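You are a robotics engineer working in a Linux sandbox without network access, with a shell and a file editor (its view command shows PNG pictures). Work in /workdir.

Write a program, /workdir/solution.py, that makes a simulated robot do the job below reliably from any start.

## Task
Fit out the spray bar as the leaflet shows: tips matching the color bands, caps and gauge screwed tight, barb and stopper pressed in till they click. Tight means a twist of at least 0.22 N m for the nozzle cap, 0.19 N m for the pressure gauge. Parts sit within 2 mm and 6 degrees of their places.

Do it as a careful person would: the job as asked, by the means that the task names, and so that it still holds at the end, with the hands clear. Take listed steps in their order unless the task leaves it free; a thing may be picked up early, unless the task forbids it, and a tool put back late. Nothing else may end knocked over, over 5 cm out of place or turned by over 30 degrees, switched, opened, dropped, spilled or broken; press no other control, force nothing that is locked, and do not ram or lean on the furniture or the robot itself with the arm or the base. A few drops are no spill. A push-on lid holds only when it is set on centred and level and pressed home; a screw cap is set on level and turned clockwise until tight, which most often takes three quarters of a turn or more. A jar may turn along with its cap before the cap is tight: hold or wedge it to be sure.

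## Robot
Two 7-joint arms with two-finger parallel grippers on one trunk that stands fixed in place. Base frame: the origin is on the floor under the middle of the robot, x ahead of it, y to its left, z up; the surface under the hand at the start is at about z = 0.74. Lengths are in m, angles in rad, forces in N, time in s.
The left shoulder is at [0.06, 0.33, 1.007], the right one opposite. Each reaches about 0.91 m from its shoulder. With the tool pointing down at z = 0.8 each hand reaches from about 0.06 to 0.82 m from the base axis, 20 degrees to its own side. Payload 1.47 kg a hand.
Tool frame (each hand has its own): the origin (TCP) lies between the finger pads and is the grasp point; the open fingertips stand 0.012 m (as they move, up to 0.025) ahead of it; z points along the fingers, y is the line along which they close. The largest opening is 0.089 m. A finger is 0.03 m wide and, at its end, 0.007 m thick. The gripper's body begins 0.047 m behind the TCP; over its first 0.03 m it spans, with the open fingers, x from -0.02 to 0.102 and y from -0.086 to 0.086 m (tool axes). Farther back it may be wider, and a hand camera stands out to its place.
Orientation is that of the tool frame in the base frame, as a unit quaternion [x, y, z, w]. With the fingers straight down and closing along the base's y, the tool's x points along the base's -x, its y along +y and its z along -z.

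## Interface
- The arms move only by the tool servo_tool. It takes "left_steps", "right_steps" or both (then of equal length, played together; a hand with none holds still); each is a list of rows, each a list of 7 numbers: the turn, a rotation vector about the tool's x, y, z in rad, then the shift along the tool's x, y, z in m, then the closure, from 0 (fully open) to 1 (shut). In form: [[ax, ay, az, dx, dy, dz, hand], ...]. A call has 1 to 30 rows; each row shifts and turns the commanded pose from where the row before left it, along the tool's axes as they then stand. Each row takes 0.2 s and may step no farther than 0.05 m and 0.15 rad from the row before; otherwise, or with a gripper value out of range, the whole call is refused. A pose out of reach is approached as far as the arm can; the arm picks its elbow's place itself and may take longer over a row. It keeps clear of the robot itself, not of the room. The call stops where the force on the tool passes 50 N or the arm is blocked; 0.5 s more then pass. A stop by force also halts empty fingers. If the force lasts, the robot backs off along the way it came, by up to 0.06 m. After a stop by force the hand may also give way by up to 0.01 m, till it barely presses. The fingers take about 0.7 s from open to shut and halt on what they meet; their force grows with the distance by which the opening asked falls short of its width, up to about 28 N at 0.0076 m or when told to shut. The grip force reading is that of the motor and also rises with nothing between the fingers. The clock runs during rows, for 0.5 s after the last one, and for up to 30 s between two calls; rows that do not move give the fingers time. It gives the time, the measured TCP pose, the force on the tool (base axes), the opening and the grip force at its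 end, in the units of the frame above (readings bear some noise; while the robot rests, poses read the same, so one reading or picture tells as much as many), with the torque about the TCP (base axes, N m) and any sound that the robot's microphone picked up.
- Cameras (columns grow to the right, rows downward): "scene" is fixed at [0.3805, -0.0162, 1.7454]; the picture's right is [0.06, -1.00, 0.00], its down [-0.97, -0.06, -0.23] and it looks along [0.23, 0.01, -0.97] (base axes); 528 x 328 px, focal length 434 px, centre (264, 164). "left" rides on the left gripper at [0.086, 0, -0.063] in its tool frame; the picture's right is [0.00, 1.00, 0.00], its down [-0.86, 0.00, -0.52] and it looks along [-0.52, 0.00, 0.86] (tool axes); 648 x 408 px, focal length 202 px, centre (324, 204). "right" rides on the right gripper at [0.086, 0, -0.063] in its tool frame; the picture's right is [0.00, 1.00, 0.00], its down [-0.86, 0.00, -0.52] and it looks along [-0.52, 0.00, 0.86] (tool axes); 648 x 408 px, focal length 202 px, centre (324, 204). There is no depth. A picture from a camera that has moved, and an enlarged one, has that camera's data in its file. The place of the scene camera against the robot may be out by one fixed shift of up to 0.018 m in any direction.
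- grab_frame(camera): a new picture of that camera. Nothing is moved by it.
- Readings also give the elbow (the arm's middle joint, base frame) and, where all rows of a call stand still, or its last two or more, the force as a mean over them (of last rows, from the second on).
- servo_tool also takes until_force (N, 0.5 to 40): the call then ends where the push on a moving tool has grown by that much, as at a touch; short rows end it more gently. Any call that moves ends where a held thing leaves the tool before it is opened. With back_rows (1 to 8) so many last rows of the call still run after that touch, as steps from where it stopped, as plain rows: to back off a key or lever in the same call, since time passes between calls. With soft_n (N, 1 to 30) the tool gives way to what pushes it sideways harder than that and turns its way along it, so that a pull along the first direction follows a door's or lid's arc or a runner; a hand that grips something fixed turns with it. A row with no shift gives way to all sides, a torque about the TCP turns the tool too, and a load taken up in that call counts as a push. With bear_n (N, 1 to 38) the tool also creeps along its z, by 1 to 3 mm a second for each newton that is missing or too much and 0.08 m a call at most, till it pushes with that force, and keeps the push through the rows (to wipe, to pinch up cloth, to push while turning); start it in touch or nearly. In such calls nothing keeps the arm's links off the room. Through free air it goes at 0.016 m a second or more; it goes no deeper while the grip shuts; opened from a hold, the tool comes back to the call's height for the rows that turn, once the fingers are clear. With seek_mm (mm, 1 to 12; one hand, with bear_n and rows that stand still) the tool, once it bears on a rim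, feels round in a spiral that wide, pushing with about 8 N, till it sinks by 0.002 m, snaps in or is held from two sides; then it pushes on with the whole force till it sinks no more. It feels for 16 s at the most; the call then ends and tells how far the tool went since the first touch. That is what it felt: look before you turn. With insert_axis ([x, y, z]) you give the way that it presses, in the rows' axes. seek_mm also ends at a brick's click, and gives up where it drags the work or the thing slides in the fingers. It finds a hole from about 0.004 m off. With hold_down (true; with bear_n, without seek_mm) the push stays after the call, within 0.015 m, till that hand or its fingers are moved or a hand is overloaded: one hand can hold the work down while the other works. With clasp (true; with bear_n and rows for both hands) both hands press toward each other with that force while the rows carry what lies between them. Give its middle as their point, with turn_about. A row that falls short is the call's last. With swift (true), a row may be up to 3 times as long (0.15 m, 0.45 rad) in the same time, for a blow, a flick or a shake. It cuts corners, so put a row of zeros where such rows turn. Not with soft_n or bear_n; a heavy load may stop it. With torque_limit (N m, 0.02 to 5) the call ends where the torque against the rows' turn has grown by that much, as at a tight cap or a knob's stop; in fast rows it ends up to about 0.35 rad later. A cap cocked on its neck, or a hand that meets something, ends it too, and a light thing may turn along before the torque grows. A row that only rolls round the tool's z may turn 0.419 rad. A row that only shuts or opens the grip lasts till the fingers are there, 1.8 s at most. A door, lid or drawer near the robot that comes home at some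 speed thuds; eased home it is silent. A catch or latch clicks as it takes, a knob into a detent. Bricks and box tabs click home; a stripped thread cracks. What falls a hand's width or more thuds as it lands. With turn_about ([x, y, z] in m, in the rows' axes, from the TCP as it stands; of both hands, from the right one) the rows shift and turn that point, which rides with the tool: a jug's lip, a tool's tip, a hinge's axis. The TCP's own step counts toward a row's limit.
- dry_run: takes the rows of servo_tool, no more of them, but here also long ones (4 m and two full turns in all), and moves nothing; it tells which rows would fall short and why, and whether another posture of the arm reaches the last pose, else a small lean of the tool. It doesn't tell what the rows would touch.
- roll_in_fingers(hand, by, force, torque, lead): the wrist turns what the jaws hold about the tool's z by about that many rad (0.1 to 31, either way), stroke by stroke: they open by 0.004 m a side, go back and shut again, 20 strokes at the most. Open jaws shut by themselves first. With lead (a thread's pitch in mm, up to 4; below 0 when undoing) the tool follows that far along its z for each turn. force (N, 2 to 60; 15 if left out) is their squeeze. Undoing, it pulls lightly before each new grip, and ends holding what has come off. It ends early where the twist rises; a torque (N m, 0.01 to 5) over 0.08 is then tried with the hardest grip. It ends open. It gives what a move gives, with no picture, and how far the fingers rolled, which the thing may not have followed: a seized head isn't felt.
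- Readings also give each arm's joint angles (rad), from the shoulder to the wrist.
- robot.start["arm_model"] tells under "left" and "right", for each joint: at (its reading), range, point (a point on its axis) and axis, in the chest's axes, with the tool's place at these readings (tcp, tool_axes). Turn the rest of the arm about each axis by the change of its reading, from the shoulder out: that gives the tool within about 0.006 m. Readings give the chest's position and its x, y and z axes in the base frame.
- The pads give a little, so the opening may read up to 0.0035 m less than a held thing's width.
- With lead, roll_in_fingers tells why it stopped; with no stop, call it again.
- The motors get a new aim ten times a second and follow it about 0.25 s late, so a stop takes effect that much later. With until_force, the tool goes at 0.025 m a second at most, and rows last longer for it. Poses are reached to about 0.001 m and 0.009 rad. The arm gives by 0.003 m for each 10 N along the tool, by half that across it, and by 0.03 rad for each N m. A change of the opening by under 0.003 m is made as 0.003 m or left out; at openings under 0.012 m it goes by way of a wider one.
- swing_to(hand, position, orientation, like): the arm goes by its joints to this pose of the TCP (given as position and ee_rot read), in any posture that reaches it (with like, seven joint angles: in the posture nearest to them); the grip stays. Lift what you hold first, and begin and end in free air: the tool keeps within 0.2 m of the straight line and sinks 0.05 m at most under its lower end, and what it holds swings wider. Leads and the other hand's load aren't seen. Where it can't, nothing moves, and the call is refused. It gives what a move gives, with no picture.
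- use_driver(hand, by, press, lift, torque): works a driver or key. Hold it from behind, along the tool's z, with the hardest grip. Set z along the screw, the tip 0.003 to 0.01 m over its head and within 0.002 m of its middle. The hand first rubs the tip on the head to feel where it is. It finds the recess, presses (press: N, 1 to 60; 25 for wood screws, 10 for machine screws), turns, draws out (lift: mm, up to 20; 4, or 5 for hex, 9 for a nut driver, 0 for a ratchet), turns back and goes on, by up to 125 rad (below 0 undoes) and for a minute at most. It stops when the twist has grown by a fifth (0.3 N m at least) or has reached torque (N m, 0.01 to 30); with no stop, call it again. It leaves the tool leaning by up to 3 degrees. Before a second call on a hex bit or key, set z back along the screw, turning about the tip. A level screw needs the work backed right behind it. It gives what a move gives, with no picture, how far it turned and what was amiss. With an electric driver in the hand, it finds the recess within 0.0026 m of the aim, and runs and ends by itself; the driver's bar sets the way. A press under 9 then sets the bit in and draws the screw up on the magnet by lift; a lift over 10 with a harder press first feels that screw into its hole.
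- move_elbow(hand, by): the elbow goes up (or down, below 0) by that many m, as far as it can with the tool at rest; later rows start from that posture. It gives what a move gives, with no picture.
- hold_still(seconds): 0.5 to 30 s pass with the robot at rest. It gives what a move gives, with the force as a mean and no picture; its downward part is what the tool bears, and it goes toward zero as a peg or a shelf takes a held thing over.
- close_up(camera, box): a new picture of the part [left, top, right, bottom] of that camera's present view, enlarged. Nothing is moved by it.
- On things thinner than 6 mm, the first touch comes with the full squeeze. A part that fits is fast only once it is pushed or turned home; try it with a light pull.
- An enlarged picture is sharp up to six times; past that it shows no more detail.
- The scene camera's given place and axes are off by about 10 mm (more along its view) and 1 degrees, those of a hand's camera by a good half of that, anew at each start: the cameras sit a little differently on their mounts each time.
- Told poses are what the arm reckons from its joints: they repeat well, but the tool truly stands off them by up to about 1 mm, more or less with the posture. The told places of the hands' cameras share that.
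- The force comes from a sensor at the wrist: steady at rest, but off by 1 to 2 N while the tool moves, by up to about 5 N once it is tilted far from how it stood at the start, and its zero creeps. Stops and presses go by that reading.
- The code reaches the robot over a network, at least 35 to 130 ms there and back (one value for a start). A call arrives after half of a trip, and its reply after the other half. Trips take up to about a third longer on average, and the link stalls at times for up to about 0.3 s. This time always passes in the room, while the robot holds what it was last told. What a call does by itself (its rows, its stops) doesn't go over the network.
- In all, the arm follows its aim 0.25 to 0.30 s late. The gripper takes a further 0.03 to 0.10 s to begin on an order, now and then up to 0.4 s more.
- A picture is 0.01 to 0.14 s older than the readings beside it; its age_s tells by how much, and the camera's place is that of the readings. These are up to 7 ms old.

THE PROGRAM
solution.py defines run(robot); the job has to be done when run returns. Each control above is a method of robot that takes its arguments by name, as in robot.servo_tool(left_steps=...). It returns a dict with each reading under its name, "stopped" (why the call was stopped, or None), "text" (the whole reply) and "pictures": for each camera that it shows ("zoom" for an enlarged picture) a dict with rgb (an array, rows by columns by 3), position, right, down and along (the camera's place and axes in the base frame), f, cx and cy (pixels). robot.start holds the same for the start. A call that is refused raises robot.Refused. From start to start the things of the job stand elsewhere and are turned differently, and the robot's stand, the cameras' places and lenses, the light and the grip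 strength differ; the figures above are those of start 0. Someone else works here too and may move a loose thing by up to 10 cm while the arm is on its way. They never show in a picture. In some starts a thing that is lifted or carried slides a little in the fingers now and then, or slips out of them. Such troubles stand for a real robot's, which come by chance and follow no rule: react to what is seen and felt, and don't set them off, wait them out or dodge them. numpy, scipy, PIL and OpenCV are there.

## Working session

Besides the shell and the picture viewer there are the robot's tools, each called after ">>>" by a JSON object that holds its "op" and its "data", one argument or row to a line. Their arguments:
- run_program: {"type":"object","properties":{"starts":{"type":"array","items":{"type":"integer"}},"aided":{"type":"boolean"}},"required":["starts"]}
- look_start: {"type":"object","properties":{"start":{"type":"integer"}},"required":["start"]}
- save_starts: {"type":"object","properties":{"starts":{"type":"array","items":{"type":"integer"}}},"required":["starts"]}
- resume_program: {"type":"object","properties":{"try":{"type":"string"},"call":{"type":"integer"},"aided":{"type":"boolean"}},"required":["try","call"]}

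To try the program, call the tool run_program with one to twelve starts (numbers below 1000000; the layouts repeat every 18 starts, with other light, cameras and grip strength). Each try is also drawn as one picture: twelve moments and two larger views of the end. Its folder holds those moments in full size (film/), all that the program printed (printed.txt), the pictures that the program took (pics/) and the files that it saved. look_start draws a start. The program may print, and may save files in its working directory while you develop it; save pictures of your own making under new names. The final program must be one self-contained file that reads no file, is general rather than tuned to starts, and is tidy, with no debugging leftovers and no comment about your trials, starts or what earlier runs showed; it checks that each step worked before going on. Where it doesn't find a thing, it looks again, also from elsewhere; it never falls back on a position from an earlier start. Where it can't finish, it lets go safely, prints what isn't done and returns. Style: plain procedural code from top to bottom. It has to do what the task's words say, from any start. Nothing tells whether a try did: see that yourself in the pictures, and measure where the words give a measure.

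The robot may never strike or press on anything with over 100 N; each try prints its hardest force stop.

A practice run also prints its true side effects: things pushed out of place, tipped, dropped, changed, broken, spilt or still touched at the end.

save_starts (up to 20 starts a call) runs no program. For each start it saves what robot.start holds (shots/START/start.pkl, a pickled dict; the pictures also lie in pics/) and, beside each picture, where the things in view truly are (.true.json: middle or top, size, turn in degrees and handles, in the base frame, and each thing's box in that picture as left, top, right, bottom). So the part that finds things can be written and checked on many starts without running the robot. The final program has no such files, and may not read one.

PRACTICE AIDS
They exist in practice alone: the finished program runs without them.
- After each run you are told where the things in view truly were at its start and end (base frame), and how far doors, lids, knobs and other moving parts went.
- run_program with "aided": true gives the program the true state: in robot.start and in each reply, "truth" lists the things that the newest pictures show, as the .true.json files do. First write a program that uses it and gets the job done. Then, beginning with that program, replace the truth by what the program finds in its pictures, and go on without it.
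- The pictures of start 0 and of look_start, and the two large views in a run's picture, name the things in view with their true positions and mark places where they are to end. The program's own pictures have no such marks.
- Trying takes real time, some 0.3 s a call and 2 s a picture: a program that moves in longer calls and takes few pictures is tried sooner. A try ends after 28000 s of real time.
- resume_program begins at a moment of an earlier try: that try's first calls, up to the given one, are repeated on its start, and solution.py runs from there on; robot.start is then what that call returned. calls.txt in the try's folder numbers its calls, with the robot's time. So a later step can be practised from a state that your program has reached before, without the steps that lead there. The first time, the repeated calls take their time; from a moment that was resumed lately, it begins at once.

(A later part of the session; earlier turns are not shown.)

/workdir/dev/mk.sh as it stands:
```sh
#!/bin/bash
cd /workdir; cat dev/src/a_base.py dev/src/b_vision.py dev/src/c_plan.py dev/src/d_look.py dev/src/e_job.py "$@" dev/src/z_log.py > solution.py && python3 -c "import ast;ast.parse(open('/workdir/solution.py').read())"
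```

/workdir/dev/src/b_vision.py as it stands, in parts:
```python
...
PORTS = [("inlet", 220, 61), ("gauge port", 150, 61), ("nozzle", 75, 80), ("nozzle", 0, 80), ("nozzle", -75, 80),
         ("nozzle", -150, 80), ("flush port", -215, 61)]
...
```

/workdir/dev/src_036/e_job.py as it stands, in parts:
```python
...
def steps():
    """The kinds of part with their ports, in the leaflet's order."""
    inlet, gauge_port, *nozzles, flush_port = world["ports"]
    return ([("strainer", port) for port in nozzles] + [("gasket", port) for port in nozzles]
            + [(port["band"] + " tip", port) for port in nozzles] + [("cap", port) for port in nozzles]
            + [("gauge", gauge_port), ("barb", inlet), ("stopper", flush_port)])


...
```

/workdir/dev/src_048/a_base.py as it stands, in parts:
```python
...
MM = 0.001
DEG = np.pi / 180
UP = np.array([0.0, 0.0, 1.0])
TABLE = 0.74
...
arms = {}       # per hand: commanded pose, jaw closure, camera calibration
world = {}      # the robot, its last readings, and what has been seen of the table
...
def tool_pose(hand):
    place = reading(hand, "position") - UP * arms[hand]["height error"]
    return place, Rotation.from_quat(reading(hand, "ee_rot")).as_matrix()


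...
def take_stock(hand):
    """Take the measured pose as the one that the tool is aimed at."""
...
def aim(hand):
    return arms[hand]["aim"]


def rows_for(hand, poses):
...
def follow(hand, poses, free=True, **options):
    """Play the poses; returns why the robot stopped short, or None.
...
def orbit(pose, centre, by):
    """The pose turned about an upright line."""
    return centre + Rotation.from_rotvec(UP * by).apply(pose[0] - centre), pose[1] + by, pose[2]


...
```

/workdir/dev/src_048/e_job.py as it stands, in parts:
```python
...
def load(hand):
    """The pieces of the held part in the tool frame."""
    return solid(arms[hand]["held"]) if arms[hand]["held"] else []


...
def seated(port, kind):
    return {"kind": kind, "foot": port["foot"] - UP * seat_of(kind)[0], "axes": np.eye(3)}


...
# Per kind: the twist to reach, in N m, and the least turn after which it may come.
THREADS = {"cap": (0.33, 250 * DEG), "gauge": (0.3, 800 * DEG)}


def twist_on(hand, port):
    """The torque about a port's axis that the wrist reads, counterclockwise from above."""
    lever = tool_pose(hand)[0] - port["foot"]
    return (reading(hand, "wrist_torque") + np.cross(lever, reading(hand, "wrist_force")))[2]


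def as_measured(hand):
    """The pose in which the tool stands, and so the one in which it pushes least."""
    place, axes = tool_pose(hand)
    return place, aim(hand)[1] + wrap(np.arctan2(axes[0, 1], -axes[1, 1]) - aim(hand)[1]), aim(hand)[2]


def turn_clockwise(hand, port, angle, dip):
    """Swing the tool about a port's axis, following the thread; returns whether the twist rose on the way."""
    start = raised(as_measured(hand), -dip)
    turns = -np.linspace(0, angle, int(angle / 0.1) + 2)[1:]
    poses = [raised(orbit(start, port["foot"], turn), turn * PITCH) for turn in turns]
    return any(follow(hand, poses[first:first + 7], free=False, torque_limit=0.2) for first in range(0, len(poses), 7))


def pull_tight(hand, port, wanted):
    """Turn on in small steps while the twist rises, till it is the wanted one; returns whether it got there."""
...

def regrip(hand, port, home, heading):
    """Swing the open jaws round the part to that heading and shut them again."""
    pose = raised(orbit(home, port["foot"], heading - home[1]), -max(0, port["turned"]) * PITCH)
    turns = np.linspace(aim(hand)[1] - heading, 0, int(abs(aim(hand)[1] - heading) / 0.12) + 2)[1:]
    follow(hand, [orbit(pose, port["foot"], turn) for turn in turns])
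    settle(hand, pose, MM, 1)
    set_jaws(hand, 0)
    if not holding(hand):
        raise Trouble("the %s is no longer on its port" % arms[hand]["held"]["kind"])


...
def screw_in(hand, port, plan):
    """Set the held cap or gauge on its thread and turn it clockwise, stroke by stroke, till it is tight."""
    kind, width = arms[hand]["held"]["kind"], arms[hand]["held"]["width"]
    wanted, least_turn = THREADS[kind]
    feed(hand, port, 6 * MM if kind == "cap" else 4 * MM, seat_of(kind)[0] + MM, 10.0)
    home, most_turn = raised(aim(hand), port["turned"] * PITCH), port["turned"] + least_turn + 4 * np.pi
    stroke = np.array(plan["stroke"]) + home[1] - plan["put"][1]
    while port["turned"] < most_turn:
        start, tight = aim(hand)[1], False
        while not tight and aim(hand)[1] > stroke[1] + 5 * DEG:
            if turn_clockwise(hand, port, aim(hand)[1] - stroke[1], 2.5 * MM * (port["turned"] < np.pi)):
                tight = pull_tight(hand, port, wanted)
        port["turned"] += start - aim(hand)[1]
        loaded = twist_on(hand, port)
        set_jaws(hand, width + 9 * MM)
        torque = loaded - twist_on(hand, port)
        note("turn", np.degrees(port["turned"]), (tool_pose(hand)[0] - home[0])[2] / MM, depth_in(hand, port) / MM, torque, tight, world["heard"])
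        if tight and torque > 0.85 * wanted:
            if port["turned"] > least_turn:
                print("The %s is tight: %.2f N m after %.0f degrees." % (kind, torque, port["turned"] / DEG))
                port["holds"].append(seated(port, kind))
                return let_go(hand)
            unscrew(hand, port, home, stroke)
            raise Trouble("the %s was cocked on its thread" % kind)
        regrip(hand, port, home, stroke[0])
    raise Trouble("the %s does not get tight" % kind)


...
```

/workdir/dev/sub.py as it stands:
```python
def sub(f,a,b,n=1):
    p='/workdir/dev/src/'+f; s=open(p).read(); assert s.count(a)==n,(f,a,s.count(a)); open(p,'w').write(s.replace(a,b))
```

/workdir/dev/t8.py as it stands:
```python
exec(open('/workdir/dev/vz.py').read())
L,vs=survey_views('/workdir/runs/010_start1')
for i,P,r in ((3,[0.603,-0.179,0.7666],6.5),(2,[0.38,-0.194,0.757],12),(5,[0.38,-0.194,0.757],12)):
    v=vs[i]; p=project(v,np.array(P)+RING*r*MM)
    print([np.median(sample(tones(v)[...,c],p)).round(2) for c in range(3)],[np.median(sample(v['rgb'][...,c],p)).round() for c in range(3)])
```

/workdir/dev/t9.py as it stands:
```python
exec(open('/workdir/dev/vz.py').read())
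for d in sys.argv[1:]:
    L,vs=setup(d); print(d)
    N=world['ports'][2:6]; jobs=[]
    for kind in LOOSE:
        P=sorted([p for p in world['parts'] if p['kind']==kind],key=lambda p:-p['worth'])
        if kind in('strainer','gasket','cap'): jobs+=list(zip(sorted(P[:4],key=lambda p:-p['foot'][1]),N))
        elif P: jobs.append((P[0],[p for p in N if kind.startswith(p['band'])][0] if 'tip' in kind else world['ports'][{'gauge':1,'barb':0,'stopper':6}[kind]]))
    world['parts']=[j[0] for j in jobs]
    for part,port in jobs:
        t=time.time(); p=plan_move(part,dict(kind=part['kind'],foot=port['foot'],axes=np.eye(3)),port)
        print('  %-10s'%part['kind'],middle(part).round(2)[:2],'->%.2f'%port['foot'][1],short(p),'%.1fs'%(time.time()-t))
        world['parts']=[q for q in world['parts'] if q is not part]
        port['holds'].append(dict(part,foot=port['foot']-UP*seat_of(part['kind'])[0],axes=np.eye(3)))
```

View /workdir/v/a.png

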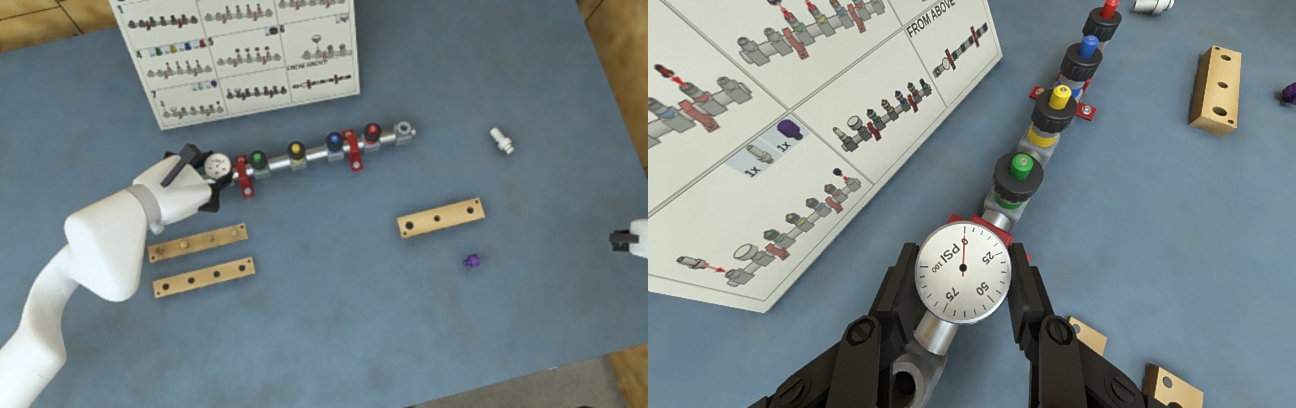

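```bash
cd /workdir && python3 -c "
import pickle
s=pickle.load(open('shots/0/start.pkl','rb')); print(s['arm_model']['left']['range'])" && cat > /tmp/e5.py <<'EOF'
exec(open('/workdir/dev/sub.py').read())
sub('e_job.py','''def regrip(hand, port, home, heading):
''','''def make_stroke(hand, port, heading, wanted):
    """Turn the held part clockwise, up to that heading or as far as the arm gets; returns whether it felt tight."""
    start, tight = as_measured(hand)[1], False
    for _ in range(4):
        rest = as_measured(hand)[1] - heading
        if tight or rest < 5 * DEG or not turn_clockwise(hand, port, rest, 2.5 * MM * (port["turned"] < np.pi)):
            break
        tight = pull_tight(hand, port, wanted)
    port["turned"] += start - as_measured(hand)[1]
    return tight


def regrip(hand, port, home, heading):
''')
sub('e_job.py','''    while port["turned"] < most_turn:
        start, tight = aim(hand)[1], False
        while not tight and aim(hand)[1] > stroke[1] + 5 * DEG:
            if turn_clockwise(hand, port, aim(hand)[1] - stroke[1], 2.5 * MM * (port["turned"] < np.pi)):
                tight = pull_tight(hand, port, wanted)
        port["turned"] += start - aim(hand)[1]
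        loaded = twist_on(hand, port)
''','''    for _ in range(MOST_STROKES):
        if port["turned"] > most_turn:
            break
        tight = make_stroke(hand, port, stroke[1], wanted)
        loaded = twist_on(hand, port)
''')
sub('e_job.py','''THREADS = {"cap": (0.33, 250 * DEG), "gauge": (0.3, 800 * DEG)}
''','''THREADS = {"cap": (0.33, 250 * DEG), "gauge": (0.3, 800 * DEG)}
MOST_STROKES = 50
''')
EOF
python3 /tmp/e5.py && cat > dev/xr2.py <<'EOF'

_find_ports=find_ports
def find_ports(views,foot,turn):
    bar={"foot":np.array([0.7,-0.185,TABLE]),"axes":np.eye(3)}
    bands=[None,None,'green','yellow','blue','red',None]
    ports=[{"kind":kind,"band":band,"axes":bar["axes"],"holds":[],"turned":0.0,"foot":bar["foot"]+(bar["axes"][:,1]*along+UP*rim)*MM} for band,(kind,along,rim) in zip(bands,PORTS)]
    world['ports']=ports
    for kind,port in steps()[:14]: port['holds'].append(seated(port,kind))
    return bar,ports
EOF
grep -n "swing_to\|close_up" runs/049_start141/calls.txt | awk -F: '$1>640 && $1<700' | cut -d: -f2 | tr '\n' ';'; tail -n 125 runs/049_start141/calls.txt | head -12
```

```text
[[-3.05433, 3.05433], [-2.02458, 2.05949], [-3.05433, 3.05433], [-0.05236, 3.15905], [-3.05433, 3.05433], [-1.65806, 3.10669], [-3.05433, 3.05433]]
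642 897.6 s close_up;654 916.9 s close_up;655 917.1 s close_up;687 977.1 s swing_to;689 978.9 s close_up;691 982.0 s swing_to;693 983.9 s close_up;695 987.0 s swing_to;697 988.8 s close_up;699 992.7 s swing_to;674 954.1 s servo_tool
675 956.2 s servo_tool
676 957.2 s servo_tool
677 961.5 s servo_tool
678 962.3 s servo_tool
679 963.6 s servo_tool
680 965.6 s servo_tool
681 967.5 s servo_tool
682 968.5 s servo_tool
683 969.5 s servo_tool
684 970.6 s servo_tool
685 972.2 s servo_tool
```

```bash
cd /workdir && cat > /tmp/x3.py <<'EOF'

def run(robot):
    world.update({"robot": robot, "readings": robot.start, "at work": "left", "heard": ""})
    h="left"; arms[h]={"aim":(None,-1.0,0.0),"closure":1.0,"held":None,"height error":0.0}; take_stock(h)
    port={"foot":np.array([0.75,0.115,0.801])}
    def show(t):
        r=world["readings"]; print(t,'%.1f'%np.degrees(as_measured(h)[1]),np.round(tool_pose(h)[0]*1e3),'tw %.2f'%twist_on(h,port),r['left_wrist_force'],r['left_joint angles'],r['left_elbow'],(r.get('stopped') or '')[:110])
    for i in range(3):
        s=turn_clockwise(h,port,8*DEG,0); show('turn %s'%s)
        for k in range(2):
            follow(h,[orbit(aim(h),port["foot"],-2*DEG)]*2,free=False); show('step')
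    print(robot.dry_run(left_steps=rows_for(h,[orbit(aim(h),port["foot"],-5*DEG*k) for k in (1,2,3)]))['text'][:400])
EOF
dev/mk.sh /tmp/x3.py
```

```text
(no output)
```

>>> {"op": "resume_program", "data": {
  "try": "049_start152",
  "call": 976
}}

```text
start 152: the program ran to its end; ended at 1561 s after 10 calls; force stops 0; side effects: bar gauge is still touched; picture: runs/051_start152/film.png
truly, at the start (base frame, m): tip strainer middle [0.47, 0.239, 0.753], turned 96.0 degrees; tip gasket middle [0.64, 0.27, 0.757], turned -90.0 degrees; green spray tip middle [0.472, 0.113, 0.75], turned 144.0 degrees; tip strainer middle [0.665, -0.031, 0.753], turned -53.0 degrees; tip gasket middle [0.64, 0.22, 0.757], turned -90.0 degrees; yellow spray tip middle [0.512, 0.059, 0.75], turned -19.0 degrees; tip strainer middle [0.797, -0.01, 0.753], turned 180.0 degrees; tip gasket middle [0.64, 0.17, 0.757], turned -90.0 degrees; blue spray tip middle [0.621, -0.093, 0.75], turned 109.0 degrees; tip strainer middle [0.705, -0.128, 0.753], turned -31.0 degrees; tip gasket middle [0.64, 0.12, 0.757], turned -90.0 degrees; red spray tip middle [0.385, 0.096, 0.75], turned 26.0 degrees; nozzle cap middle [0.689, 0.04, 0.749], turned -127.0 degrees; nozzle cap middle [0.716, -0.019, 0.749], turned 95.0 degrees; nozzle cap middle [0.644, -0.265, 0.749], turned -51.0 degrees; nozzle cap middle [0.627, 0.028, 0.749], turned -59.0 degrees
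truly, at the end (base frame, m): green spray tip middle [0.75, 0.04, 0.827], turned 122.0 degrees; yellow spray tip middle [0.75, -0.035, 0.827], turned -40.0 degrees; blue spray tip middle [0.75, -0.11, 0.827], turned 106.0 degrees; red spray tip middle [0.75, -0.185, 0.827], turned 35.0 degrees; nozzle cap middle [0.75, 0.04, 0.816], turned -128.0 degrees; nozzle cap middle [0.75, -0.185, 0.816], turned 104.0 degrees; nozzle cap middle [0.75, -0.11, 0.816], turned -42.0 degrees; nozzle cap middle [0.75, -0.035, 0.816], turned -64.0 degrees; hose barb middle [0.692, -0.447, 0.752], turned 71.0 degrees; flush stopper middle [0.475, -0.312, 0.752], turned 92.0 degrees; pressure gauge middle [0.75, 0.115, 0.816], turned 37.0 degrees; spray bar leaflet middle [0.972, 0.011, 0.873], turned -93.0 degrees
turn False -68.3 [746. 128. 836.] tw -0.40 [3.5, 0.2, 3.8] [-0.766, 1.634, 1.45, 1.501, -0.99, 0.642, -0.808] [0.307, 0.4951, 0.9821] 
step -70.5 [746. 128. 836.] tw -0.35 [2.8, 0.6, 3.6] [-0.754, 1.646, 1.47, 1.468, -0.962, 0.691, -0.866] [0.3079, 0.4921, 0.9799] 
step -72.5 [746. 128. 836.] tw -0.37 [3.4, 0.5, 3.8] [-0.742, 1.655, 1.487, 1.438, -0.939, 0.735, -0.913] [0.3101, 0.489, 0.9778] 
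turn False -80.5 [748. 129. 836.] tw -0.37 [2.8, 0.3, 3.6] [-0.67, 1.674, 1.545, 1.281, -0.846, 0.92, -1.101] [0.3211, 0.4701, 0.9761] 
step -82.7 [749. 129. 836.] tw -0.33 [2.6, 0.4, 4.1] [-0.644, 1.674, 1.557, 1.229, -0.822, 0.972, -1.148] [0.3249, 0.463, 0.9761] 
step -84.6 [749. 129. 836.] tw -0.30 [2.8, 0.6, 3.7] [-0.62, 1.674, 1.566, 1.18, -0.803, 1.018, -1.19] [0.328, 0.456, 0.977] 
turn False -92.7 [751. 129. 835.] tw -0.25 [0.7, 0.7, 3.2] [-0.475, 1.656, 1.595, 0.909, -0.726, 1.236, -1.368] [0.344, 0.4171, 0.983] 
step -95.0 [751. 129. 835.] tw -0.29 [2.5, 0.4, 3.2] [-0.417, 1.648, 1.599, 0.805, -0.703, 1.306, -1.424] [0.3479, 0.4, 0.9861] 
step -96.6 [752. 129. 835.] tw -0.23 [2.1, 0.0, 3.7] [-0.361, 1.641, 1.599, 0.702, -0.688, 1.367, -1.47] [0.352, 0.3839, 0.988] 
left hand would fall short: row 2, 3 (row 2: the arm is stretched; short by 0.001 m and 0.087 rad; no clear posture reaches the last pose from here; it does with the tool turned by [-0.105, -0.279, 0.419] rad about the base axes)
```

```bash
cd /workdir && cat > /tmp/x3.py <<'EOF'

def run(robot):
    world.update({"robot": robot, "readings": robot.start, "at work": "left", "heard": ""})
    h="left"; arms[h]={"aim":(None,-1.0,0.0),"closure":1.0,"held":None,"height error":0.0}; take_stock(h)
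    port={"foot":np.array([0.75,0.115,0.801])}
    def show(t):
        r=world["readings"]; print(t,'%.1f %.1f'%tuple(np.degrees(aim(h)[1:])),np.round(tool_pose(h)[0]*1e3),'tw %.2f'%twist_on(h,port),r['left_wrist_force'],r['left_joint angles'],r['left_gripper_width'],(r.get('stopped') or '')[:110])
    show('start'); print([k for k in robot.start if not k.startswith(('left','right'))], robot.start['text'][-250:])
EOF
dev/mk.sh /tmp/x3.py
```

```text
(no output)
```

>>> {"op": "resume_program", "data": {
  "try": "049_start152",
  "call": 1040
}}

```text
start 152: the program ran to its end; ended at 1621 s after 0 calls; force stops 0; side effects: bar gauge is still touched; picture: runs/052_start152/film.png
truly, at the start (base frame, m): tip strainer middle [0.47, 0.239, 0.753], turned 96.0 degrees; tip gasket middle [0.64, 0.27, 0.757], turned -90.0 degrees; green spray tip middle [0.472, 0.113, 0.75], turned 144.0 degrees; tip strainer middle [0.665, -0.031, 0.753], turned -53.0 degrees; tip gasket middle [0.64, 0.22, 0.757], turned -90.0 degrees; yellow spray tip middle [0.512, 0.059, 0.75], turned -19.0 degrees; tip strainer middle [0.797, -0.01, 0.753], turned 180.0 degrees; tip gasket middle [0.64, 0.17, 0.757], turned -90.0 degrees; blue spray tip middle [0.621, -0.093, 0.75], turned 109.0 degrees; tip strainer middle [0.705, -0.128, 0.753], turned -31.0 degrees; tip gasket middle [0.64, 0.12, 0.757], turned -90.0 degrees; red spray tip middle [0.385, 0.096, 0.75], turned 26.0 degrees; nozzle cap middle [0.689, 0.04, 0.749], turned -127.0 degrees; nozzle cap middle [0.716, -0.019, 0.749], turned 95.0 degrees; nozzle cap middle [0.644, -0.265, 0.749], turned -51.0 degrees; nozzle cap middle [0.627, 0.028, 0.749], turned -59.0 degrees
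truly, at the end (base frame, m): green spray tip middle [0.75, 0.04, 0.827], turned 122.0 degrees; yellow spray tip middle [0.75, -0.035, 0.827], turned -40.0 degrees; blue spray tip middle [0.75, -0.11, 0.827], turned 106.0 degrees; red spray tip middle [0.75, -0.185, 0.827], turned 35.0 degrees; nozzle cap middle [0.75, 0.04, 0.816], turned -128.0 degrees; nozzle cap middle [0.75, -0.185, 0.816], turned 104.0 degrees; nozzle cap middle [0.75, -0.11, 0.816], turned -42.0 degrees; nozzle cap middle [0.75, -0.035, 0.816], turned -64.0 degrees; hose barb middle [0.692, -0.447, 0.752], turned 71.0 degrees; flush stopper middle [0.475, -0.312, 0.752], turned 92.0 degrees; pressure gauge middle [0.75, 0.115, 0.816], turned 69.0 degrees; spray bar leaflet middle [0.972, 0.011, 0.873], turned -93.0 degrees
start -64.5 55.0 [745. 128. 836.] tw -0.44 [10.7, -4.4, 2.6] [-0.784, 1.604, 1.407, 1.553, -1.028, 0.55, -0.712] 0.05 
['stopped', 'text', 'clock', 'chest position', 'chest axes', 'pictures', 'arm_model'] .63, 2.365, -0.342, 1.037, 0.187]
right_elbow: [-0.031, -0.3879, 1.284]
left joints allow a turn about the tool's z of: [2.443, -4.887]
chest position: [0.0002, 0.0, 1.007]
chest axes: [[1.0, 0.0, -0.0001], [0.0, 1.0, 0.0001], [0.0001, -0.0001, 1.0]]
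```

```bash
cd /workdir && cp dev/final_048.py solution.py && python3 - <<'EOF'
import sys,pickle,glob,re,numpy as np
from scipy.spatial.transform import Rotation as Ro
lag=[];n=0
for f in sorted(glob.glob('runs/03[0-9]*/log.pkl')+glob.glob('runs/04[4-7]*/log.pkl')):
    L=pickle.load(open(f,'rb'))['log']
    for i,(c,a,r) in enumerate(L):
        if 'torque_limit' in a and not r.get('stopped') and 'left_ee_rot' in r and 'left_ee_rot' in L[i-1][2]:
            h='left' if 'left_steps' in a else 'right'
            def head(r): R=Ro.from_quat(r[h+'_ee_rot']).as_matrix(); return np.arctan2(R[0,1],-R[1,1])
            asked=np.linalg.norm(np.array(a[h+'_steps'])[:,:3],axis=1).sum(); got=(head(L[i-1][2])-head(r)+np.pi)%(2*np.pi)-np.pi
            lag.append(np.degrees(asked-got))
            if abs(lag[-1])>3:
                n+=1
                if n<9: print(f[5:17],i,'asked %.1f got %.1f'%tuple(np.degrees([asked,got])),'dt %.1f'%(r['clock']-L[i-1][2]['clock']),len(a[h+'_steps']),r[h+'_wrist_force'],[l for l in r['text'].split('\n') if not re.match(r'(left|right)_|chest|clock|(left|right) joints',l)])
print(len(lag),n,np.percentile(lag,[0,0.5,50,99.5,100]))
EOF
```

```text
031_start64/ 1178 asked 21.8 got 14.4 dt 1.5 4 [4.7, -4.5, 5.1] ['left hand out of reach, approached as far as the arm can: row 4 (row 4: the arm is stretched; short by 0.002 m and 0.087 rad)']
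4141 1 [-0.68108278 -0.49113138  0.01295893  0.53820987  7.3877637 ]
```

```bash
cd /workdir && ls dev dev/src && grep -n "def turn_clockwise" -A60 dev/src/e_job.py | head -150
```

```text
dev:
calls.py
e1.py
e2.py
e3.py
e4.py
e5.py
e6.py
e7.py
e8.py
endpics.py
f1.py
f2.py
f3.py
f4.py
fin.py
final_046.py
final_048.py
fing9.pkl
fp.py
fv.py
g1.py
jt.py
layouts.pkl
lg.py
lint.py
mk.sh
mkstate.py
mont.py
off.py
pics.py
rect.py
src
src_018
src_025
src_030
src_033
src_036
src_039
src_044
src_045
src_046
src_048
src_pre
st11.py
state.py
sub.py
sum.py
t1.py
t10.py
t11.py
t12.py
t13.py
t14.py
t15.py
t16.py
t17.py
t18.py
t19.py
t2.py
t20.py
t21.py
t22.py
t23.py
t24.py
t25.py
t26.py
t27.py
t28.py
t29.py
t3.py
t30.py
t31.py
t32.py
t33.py
t34.py
t35.py
t36.py
t37.py
t38.py
t4.py
t40.py
t41.py
t42.py
t43.py
t44.py
t45.py
t46.py
t47.py
t48.py
t49.py
t5.py
t6.py
t60.py
t7.py
t8.py
t9.py
tones.pkl
tr.sh
vz.py
x1.py
x10.py
x11.py
x12.py
x2.py
x3.py
x4.py
x5.py
x6.py
x7.py
x8.py
x9.py
xl.py
xlib.py
xn.py
xr.py
xr2.py
xs.py

dev/src:
a_base.py
b_vision.py
c_plan.py
d_look.py
e_job.py
z_log.py
421:def turn_clockwise(hand, port, angle, dip):
422-    """Swing the tool about a port's axis, following the thread; returns whether the twist rose on the way."""
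423-    start = raised(as_measured(hand), -dip)
424-    turns = -np.linspace(0, angle, int(angle / 0.1) + 2)[1:]
425-    poses = [raised(orbit(start, port["foot"], turn), turn * PITCH) for turn in turns]
426-    return any(follow(hand, poses[first:first + 7], free=False, torque_limit=0.2) for first in range(0, len(poses), 7))
427-
428-
429-def pull_tight(hand, port, wanted):
430-    """Turn on in small steps while the twist rises, till it is the wanted one; returns whether it got there."""
431-    slack = twist_on(hand, port)
432-    for step in range(14):
433-        follow(hand, [orbit(aim(hand), port["foot"], -2 * DEG)] * 2, free=False)
434-        torque = twist_on(hand, port) - slack
435-        if torque > wanted or step > 1 and torque < 0.08:
436-            break
437-    note("pull", step, torque)
438-    return torque > wanted
439-
440-
441-def make_stroke(hand, port, heading, wanted):
442-    """Turn the held part clockwise, up to that heading or as far as the arm gets; returns whether it felt tight."""
443-    start, tight = as_measured(hand)[1], False
444-    for _ in range(4):
445-        rest = as_measured(hand)[1] - heading
446-        if tight or rest < 5 * DEG or not turn_clockwise(hand, port, rest, 2.5 * MM * (port["turned"] < np.pi)):
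447-            break
448-        tight = pull_tight(hand, port, wanted)
449-    port["turned"] += start - as_measured(hand)[1]
450-    return tight
451-
452-
453-def regrip(hand, port, home, heading):
454-    """Swing the open jaws round the part to that heading and shut them again."""
455-    pose = raised(orbit(home, port["foot"], heading - home[1]), -max(0, port["turned"]) * PITCH)
456-    turns = np.linspace(aim(hand)[1] - heading, 0, int(abs(aim(hand)[1] - heading) / 0.12) + 2)[1:]
457-    follow(hand, [orbit(pose, port["foot"], turn) for turn in turns])
458-    settle(hand, pose, MM, 1)
459-    set_jaws(hand, 0)
460-    if not holding(hand):
461-        raise Trouble("the %s is no longer on its port" % arms[hand]["held"]["kind"])
462-
463-
464-def unscrew(hand, port, home, stroke):
465-    """Turn a part back off its thread; ends holding it."""
466-    while port["turned"] > -0.5:
467-        set_jaws(hand, arms[hand]["held"]["width"] + 9 * MM)
468-        regrip(hand, port, home, stroke[1])
469-        start, turns = as_measured(hand), np.linspace(0, stroke[0] - stroke[1], 24)[1:]
470-        follow(hand, [raised(orbit(start, port["foot"], turn), turn * PITCH) for turn in turns], free=False)
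471-        port["turned"] -= turns[-1]
472-
473-
474-def screw_in(hand, port, plan):
475-    """Set the held cap or gauge on its thread and turn it clockwise, stroke by stroke, till it is tight."""
476-    kind, width = arms[hand]["held"]["kind"], arms[hand]["held"]["width"]
477-    wanted, least_turn = THREADS[kind]
478-    feed(hand, port, 6 * MM if kind == "cap" else 4 * MM, seat_of(kind)[0] + MM, 10.0)
479-    home, most_turn = raised(aim(hand), port["turned"] * PITCH), port["turned"] + least_turn + 4 * np.pi
480-    stroke = np.array(plan["stroke"]) + home[1] - plan["put"][1]
481-    for _ in range(MOST_STROKES):
```

```bash
cd /workdir && diff -r dev/src_048 dev/src; cat /tmp/t8.py; cat /tmp/t9.py; cat dev/fv.py; cat dev/vz.py
```

```text
diff -r dev/src_048/b_vision.py dev/src/b_vision.py
335,336c335,339
< def blobs(view, mask, least, most):
<     """Middle pixel and heading of the long side for each patch whose area, in square mm, is in range."""
---
> def blobs(view, mask, least, most, longest=np.inf):
>     """Middle pixel and heading of the long side for each patch whose area, in square mm, is in range.
> 
>     A patch of more than the longest length, in mm, may be two things that touch, so its halves count as well.
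>     """
342c345,346
<             ground = on_plane(view, np.argwhere(labels == label)[::3, ::-1], TABLE)[:, :2]
---
>             pixels = np.argwhere(labels == label)[::3, ::-1]
>             ground = on_plane(view, pixels, TABLE)[:, :2]
344c348,351
<             yield centres[label] + 0.5, np.arctan2(long_side[1], long_side[0])
---
>             along = (ground - ground.mean(0)) @ long_side / MM
>             halves = [pixels[side * along > 0].mean(0) for side in (-1, 1) if np.ptp(along) > longest]
>             for centre in [centres[label]] + halves:
>                 yield centre + 0.5, np.arctan2(long_side[1], long_side[0])
364c371,373
<         spots = list(blobs(view, cores(view, mask, pare), 15, 2500 if colour in ("white", "black") else 900))
---
>         most = 2500 if colour in ("white", "black") else 900
>         longest = {"black": 36, "yellow": 31, "orange": 31}.get(colour, np.inf)
>         spots = list(blobs(view, cores(view, mask, pare), 15, most, longest))
diff -r dev/src_048/e_job.py dev/src/e_job.py
405a406
> MOST_STROKES = 50
439a441,452
> def make_stroke(hand, port, heading, wanted):
>     """Turn the held part clockwise, up to that heading or as far as the arm gets; returns whether it felt tight."""
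>     start, tight = as_measured(hand)[1], False
>     for _ in range(4):
>         rest = as_measured(hand)[1] - heading
>         if tight or rest < 5 * DEG or not turn_clockwise(hand, port, rest, 2.5 * MM * (port["turned"] < np.pi)):
>             break
>         tight = pull_tight(hand, port, wanted)
>     port["turned"] += start - as_measured(hand)[1]
>     return tight
> 
> 
468,473c481,484
<     while port["turned"] < most_turn:
<         start, tight = aim(hand)[1], False
<         while not tight and aim(hand)[1] > stroke[1] + 5 * DEG:
<             if turn_clockwise(hand, port, aim(hand)[1] - stroke[1], 2.5 * MM * (port["turned"] < np.pi)):
<                 tight = pull_tight(hand, port, wanted)
<         port["turned"] += start - aim(hand)[1]
---
>     for _ in range(MOST_STROKES):
>         if port["turned"] > most_turn:
>             break
>         tight = make_stroke(hand, port, stroke[1], wanted)
import sys,glob
exec(open('/workdir/dev/vz.py').read())
_m=mend_glare
for d in sys.argv[1:]:
    out=[]
    try:
        for on in (0,1):
            mend_glare=_m if on else (lambda v:None)
            L,vs=setup(d)
            out.append([(p['kind'],middle(p),p['agreed']) for p in world['parts']])
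    except Exception as e:
        print(d,'ERR',e); continue
    a,b=out
    diff=[]
    for x,y,s in ((a,b,'-'),(b,a,'+')):
        for k,m,g in x:
            same=[q for q in y if q[0]==k and across(q[1],m)<0.002]
            if not same: diff.append('%s%s %s %.2f'%(s,k,np.round(m[:2]*1e3),g))
            elif s=='+' and abs(same[0][2]-g)>0.05: diff.append('%s %.2f>%.2f'%(k,same[0][2],g))
    print(d[-12:],len(a),len(b),diff,flush=True)
exec(open('/workdir/dev/fv.py').read())
V=fsetup('/workdir/runs/049_start141'); print(world['bar']['foot'])
for kind,port in steps()[:14]: port['holds'].append({'kind':kind,'foot':port['foot']-UP*seat_of(kind)[0],'axes':np.eye(3)})
ims=[]; g=np.array([0.625,-0.244,0.75])
for n in (650,658,663,743,751,756,778,787,791,812,820,825,847,850):
    v=fview(V,n,'right')
    f=find(v,'cap',out_of_sight(v))
    print(n,[(np.round(middle(t)[:2]*1e3).tolist(),round(t['axes'][2,2]),round(t['match'],2)) for t in f if across(middle(t),g)<0.06])
    m=(likeness(v,'black')>0)&~out_of_sight(v)
    ims.append(crop(v,g,60,180,np.dstack([m*120,cores(v,m,7)*120,cores(v,m,11)*255]).astype(np.uint8)))
sheet(ims,7)
world['parts']=find_parts([fview(V,n,'right') for n in (847,850)])
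print([(p['kind'],np.round(middle(p)[:2]*1e3).tolist(),round(p['axes'][2,2]),round(p['agreed'],2)) for p in world['parts']])
port=steps()[14][1]
for p in world['parts']:
    if p['kind']=='cap': print(short(plan_fitting(p,port)),'|',short(plan_relay(p,port)),'|',(plan_pinch(p) or {}).get('cost'))
# views from a final-build run (uncalibrated camera data)
exec(open('/workdir/dev/vz.py').read())
import glob,json,os
def fviews(d):
    out={}
    for f in sorted(glob.glob(d+'/pics/*zoom.png'),key=lambda f:int(os.path.basename(f).split('_')[0])):
        j=json.load(open(f[:-3]+'json')); ax=np.column_stack([j['right'],j['down'],j['along']]); eye=np.array(j['position'])
        tax=ax@unit(CAMERA_AXES.T); place=eye-tax@CAMERA_PLACE
        out[int(os.path.basename(f).split('_')[0])]=dict(file=f,f=j['f'],centre=np.array([j['cx'],j['cy']]),eye=eye,axes=ax,tool=(place,tax),opening=0.04,hand=j.get('camera') or j.get('of'))
    return out
def fview(V,n,hand=None):
    v=dict(V[n]); v['rgb']=cv2.imread(v['file'])[...,::-1].astype(np.float32); v['hand']=hand or v['hand']; return v
def fsetup(d):
    V=fviews(d); ns=[n for n in V if V[n]['f']<400][:11]
    sv=[n for n in V if 330<V[n]['f']<360][:7]
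    vs=[fview(V,n,'left' if i<2 else 'right') for i,n in enumerate(sv)]
    for h,own in (('left',vs[:2]),('right',vs[2:6])):
        arms[h]={'table':np.median(np.concatenate([chroma(v['rgb']).reshape(-1,2) for v in own]),0),'failed':[],'aim':(None,0.0,0.0)}
    world['racks']=[]; world['at work']='right'
    world['leaflet']=find_leaflet(vs[:6]); world['racks']=find_racks(vs[:6]); world['bar'],world['ports']=find_ports(vs,*find_stands(vs[:6]))
    return V
import sys; sys.path.insert(0,'/workdir/dev')
from lg import *; from mont import mont
import time
for _f in ('a_base','b_vision'): exec(open('/workdir/dev/src/%s.py'%_f).read())
def draw(v,things,im=None,col=(0,255,255),txt=True):
    im=bgr(v) if im is None else im
    for t in things:
        P,n=outline_of(v,t)
        for p in project(v,P): cv2.circle(im,(int(p[0]*16-8),int(p[1]*16-8)),8,col,-1,cv2.LINE_AA,4)
        if txt and len(P):
            p=project(v,P).max(0); cv2.putText(im,'%s %.2f'%(t['kind'][:5],t.get('match',0)),(int(p[0])-20,int(p[1])+8),0,0.38,(255,255,255),1,cv2.LINE_AA)
    return im
def survey_views(d):
    L=load(d)
    for h in SIDE:
        arms[h]=dict(L['arms'][h]); 
        own=[view(L,i) for i,v in [(i,v) for i,v in enumerate(L['views']) if v['f']<400 and 'calibrate' not in v['stack']][:6] if v['hand']==h]
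        arms[h]['table']=np.median(np.concatenate([chroma(v['rgb']).reshape(-1,2) for v in own]),0)
    return L,[view(L,i) for i,v in enumerate(L['views']) if v['f']<400 and 'calibrate' not in v['stack']][:7]
exec(open('/workdir/dev/src/c_plan.py').read())
def setup(d):
    L,vs=survey_views(d); world['racks']=[]; world['at work']='left'
    world['leaflet']=find_leaflet(vs[:6]); world['racks']=find_racks(vs[:6]); world['bar'],world['ports']=find_ports(vs,*find_stands(vs[:6]))
    world['parts']=find_parts(vs)
    return L,vs
def short(p):
    if not p: return 'NONE'
    g=p['grip']
    return '%s c%.1f lean %d/%d/%d head %d/%d ahead %.0f low %.1f w %.0f cov %.2f str %d'%(p['hand'][0],p['cost'],*np.degrees([p['pick'][2],g['lean'],p['put'][2],p['pick'][1],p['put'][1]]).round(),g['ahead']*1e3,g['lowest']*1e3,g['width']*1e3,g['cover'],round(np.degrees(p['stroke'][0]-p['stroke'][1])))
def at_check(d,call=None):
    L=load(d); ks=[k for k in sorted(L['chk']) if call is None or k<=call]; w,a,e=pickle.loads(L['chk'][ks[-1]])
    world.update(w); arms.update({h:dict(L['arms'][h]) for h in SIDE}); return L
def crop(v,pt,mm,size,im=None):
    im=bgr(v) if im is None else im; c=project(v,np.array(pt)); s=size/(2*mm*pixels_per_mm(v,np.array(pt)))
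    return cv2.warpAffine(im,np.array([[s,0,size/2-s*(c[0]-.5)],[0,s,size/2-s*(c[1]-.5)]]),(size,size),flags=cv2.INTER_CUBIC)
def sheet(ims,cols,f='/workdir/v/a.png'):
    ims=[im if im.ndim==3 else cv2.cvtColor(im,cv2.COLOR_GRAY2BGR) for im in ims]; ims+= [ims[0]*0]*(-len(ims)%cols)
    cv2.imwrite(f,np.vstack([np.hstack(ims[i:i+cols]) for i in range(0,len(ims),cols)]))
def grey(a,lo,hi): return (np.clip((a-lo)/(hi-lo),0,1)*255).astype(np.uint8)
```

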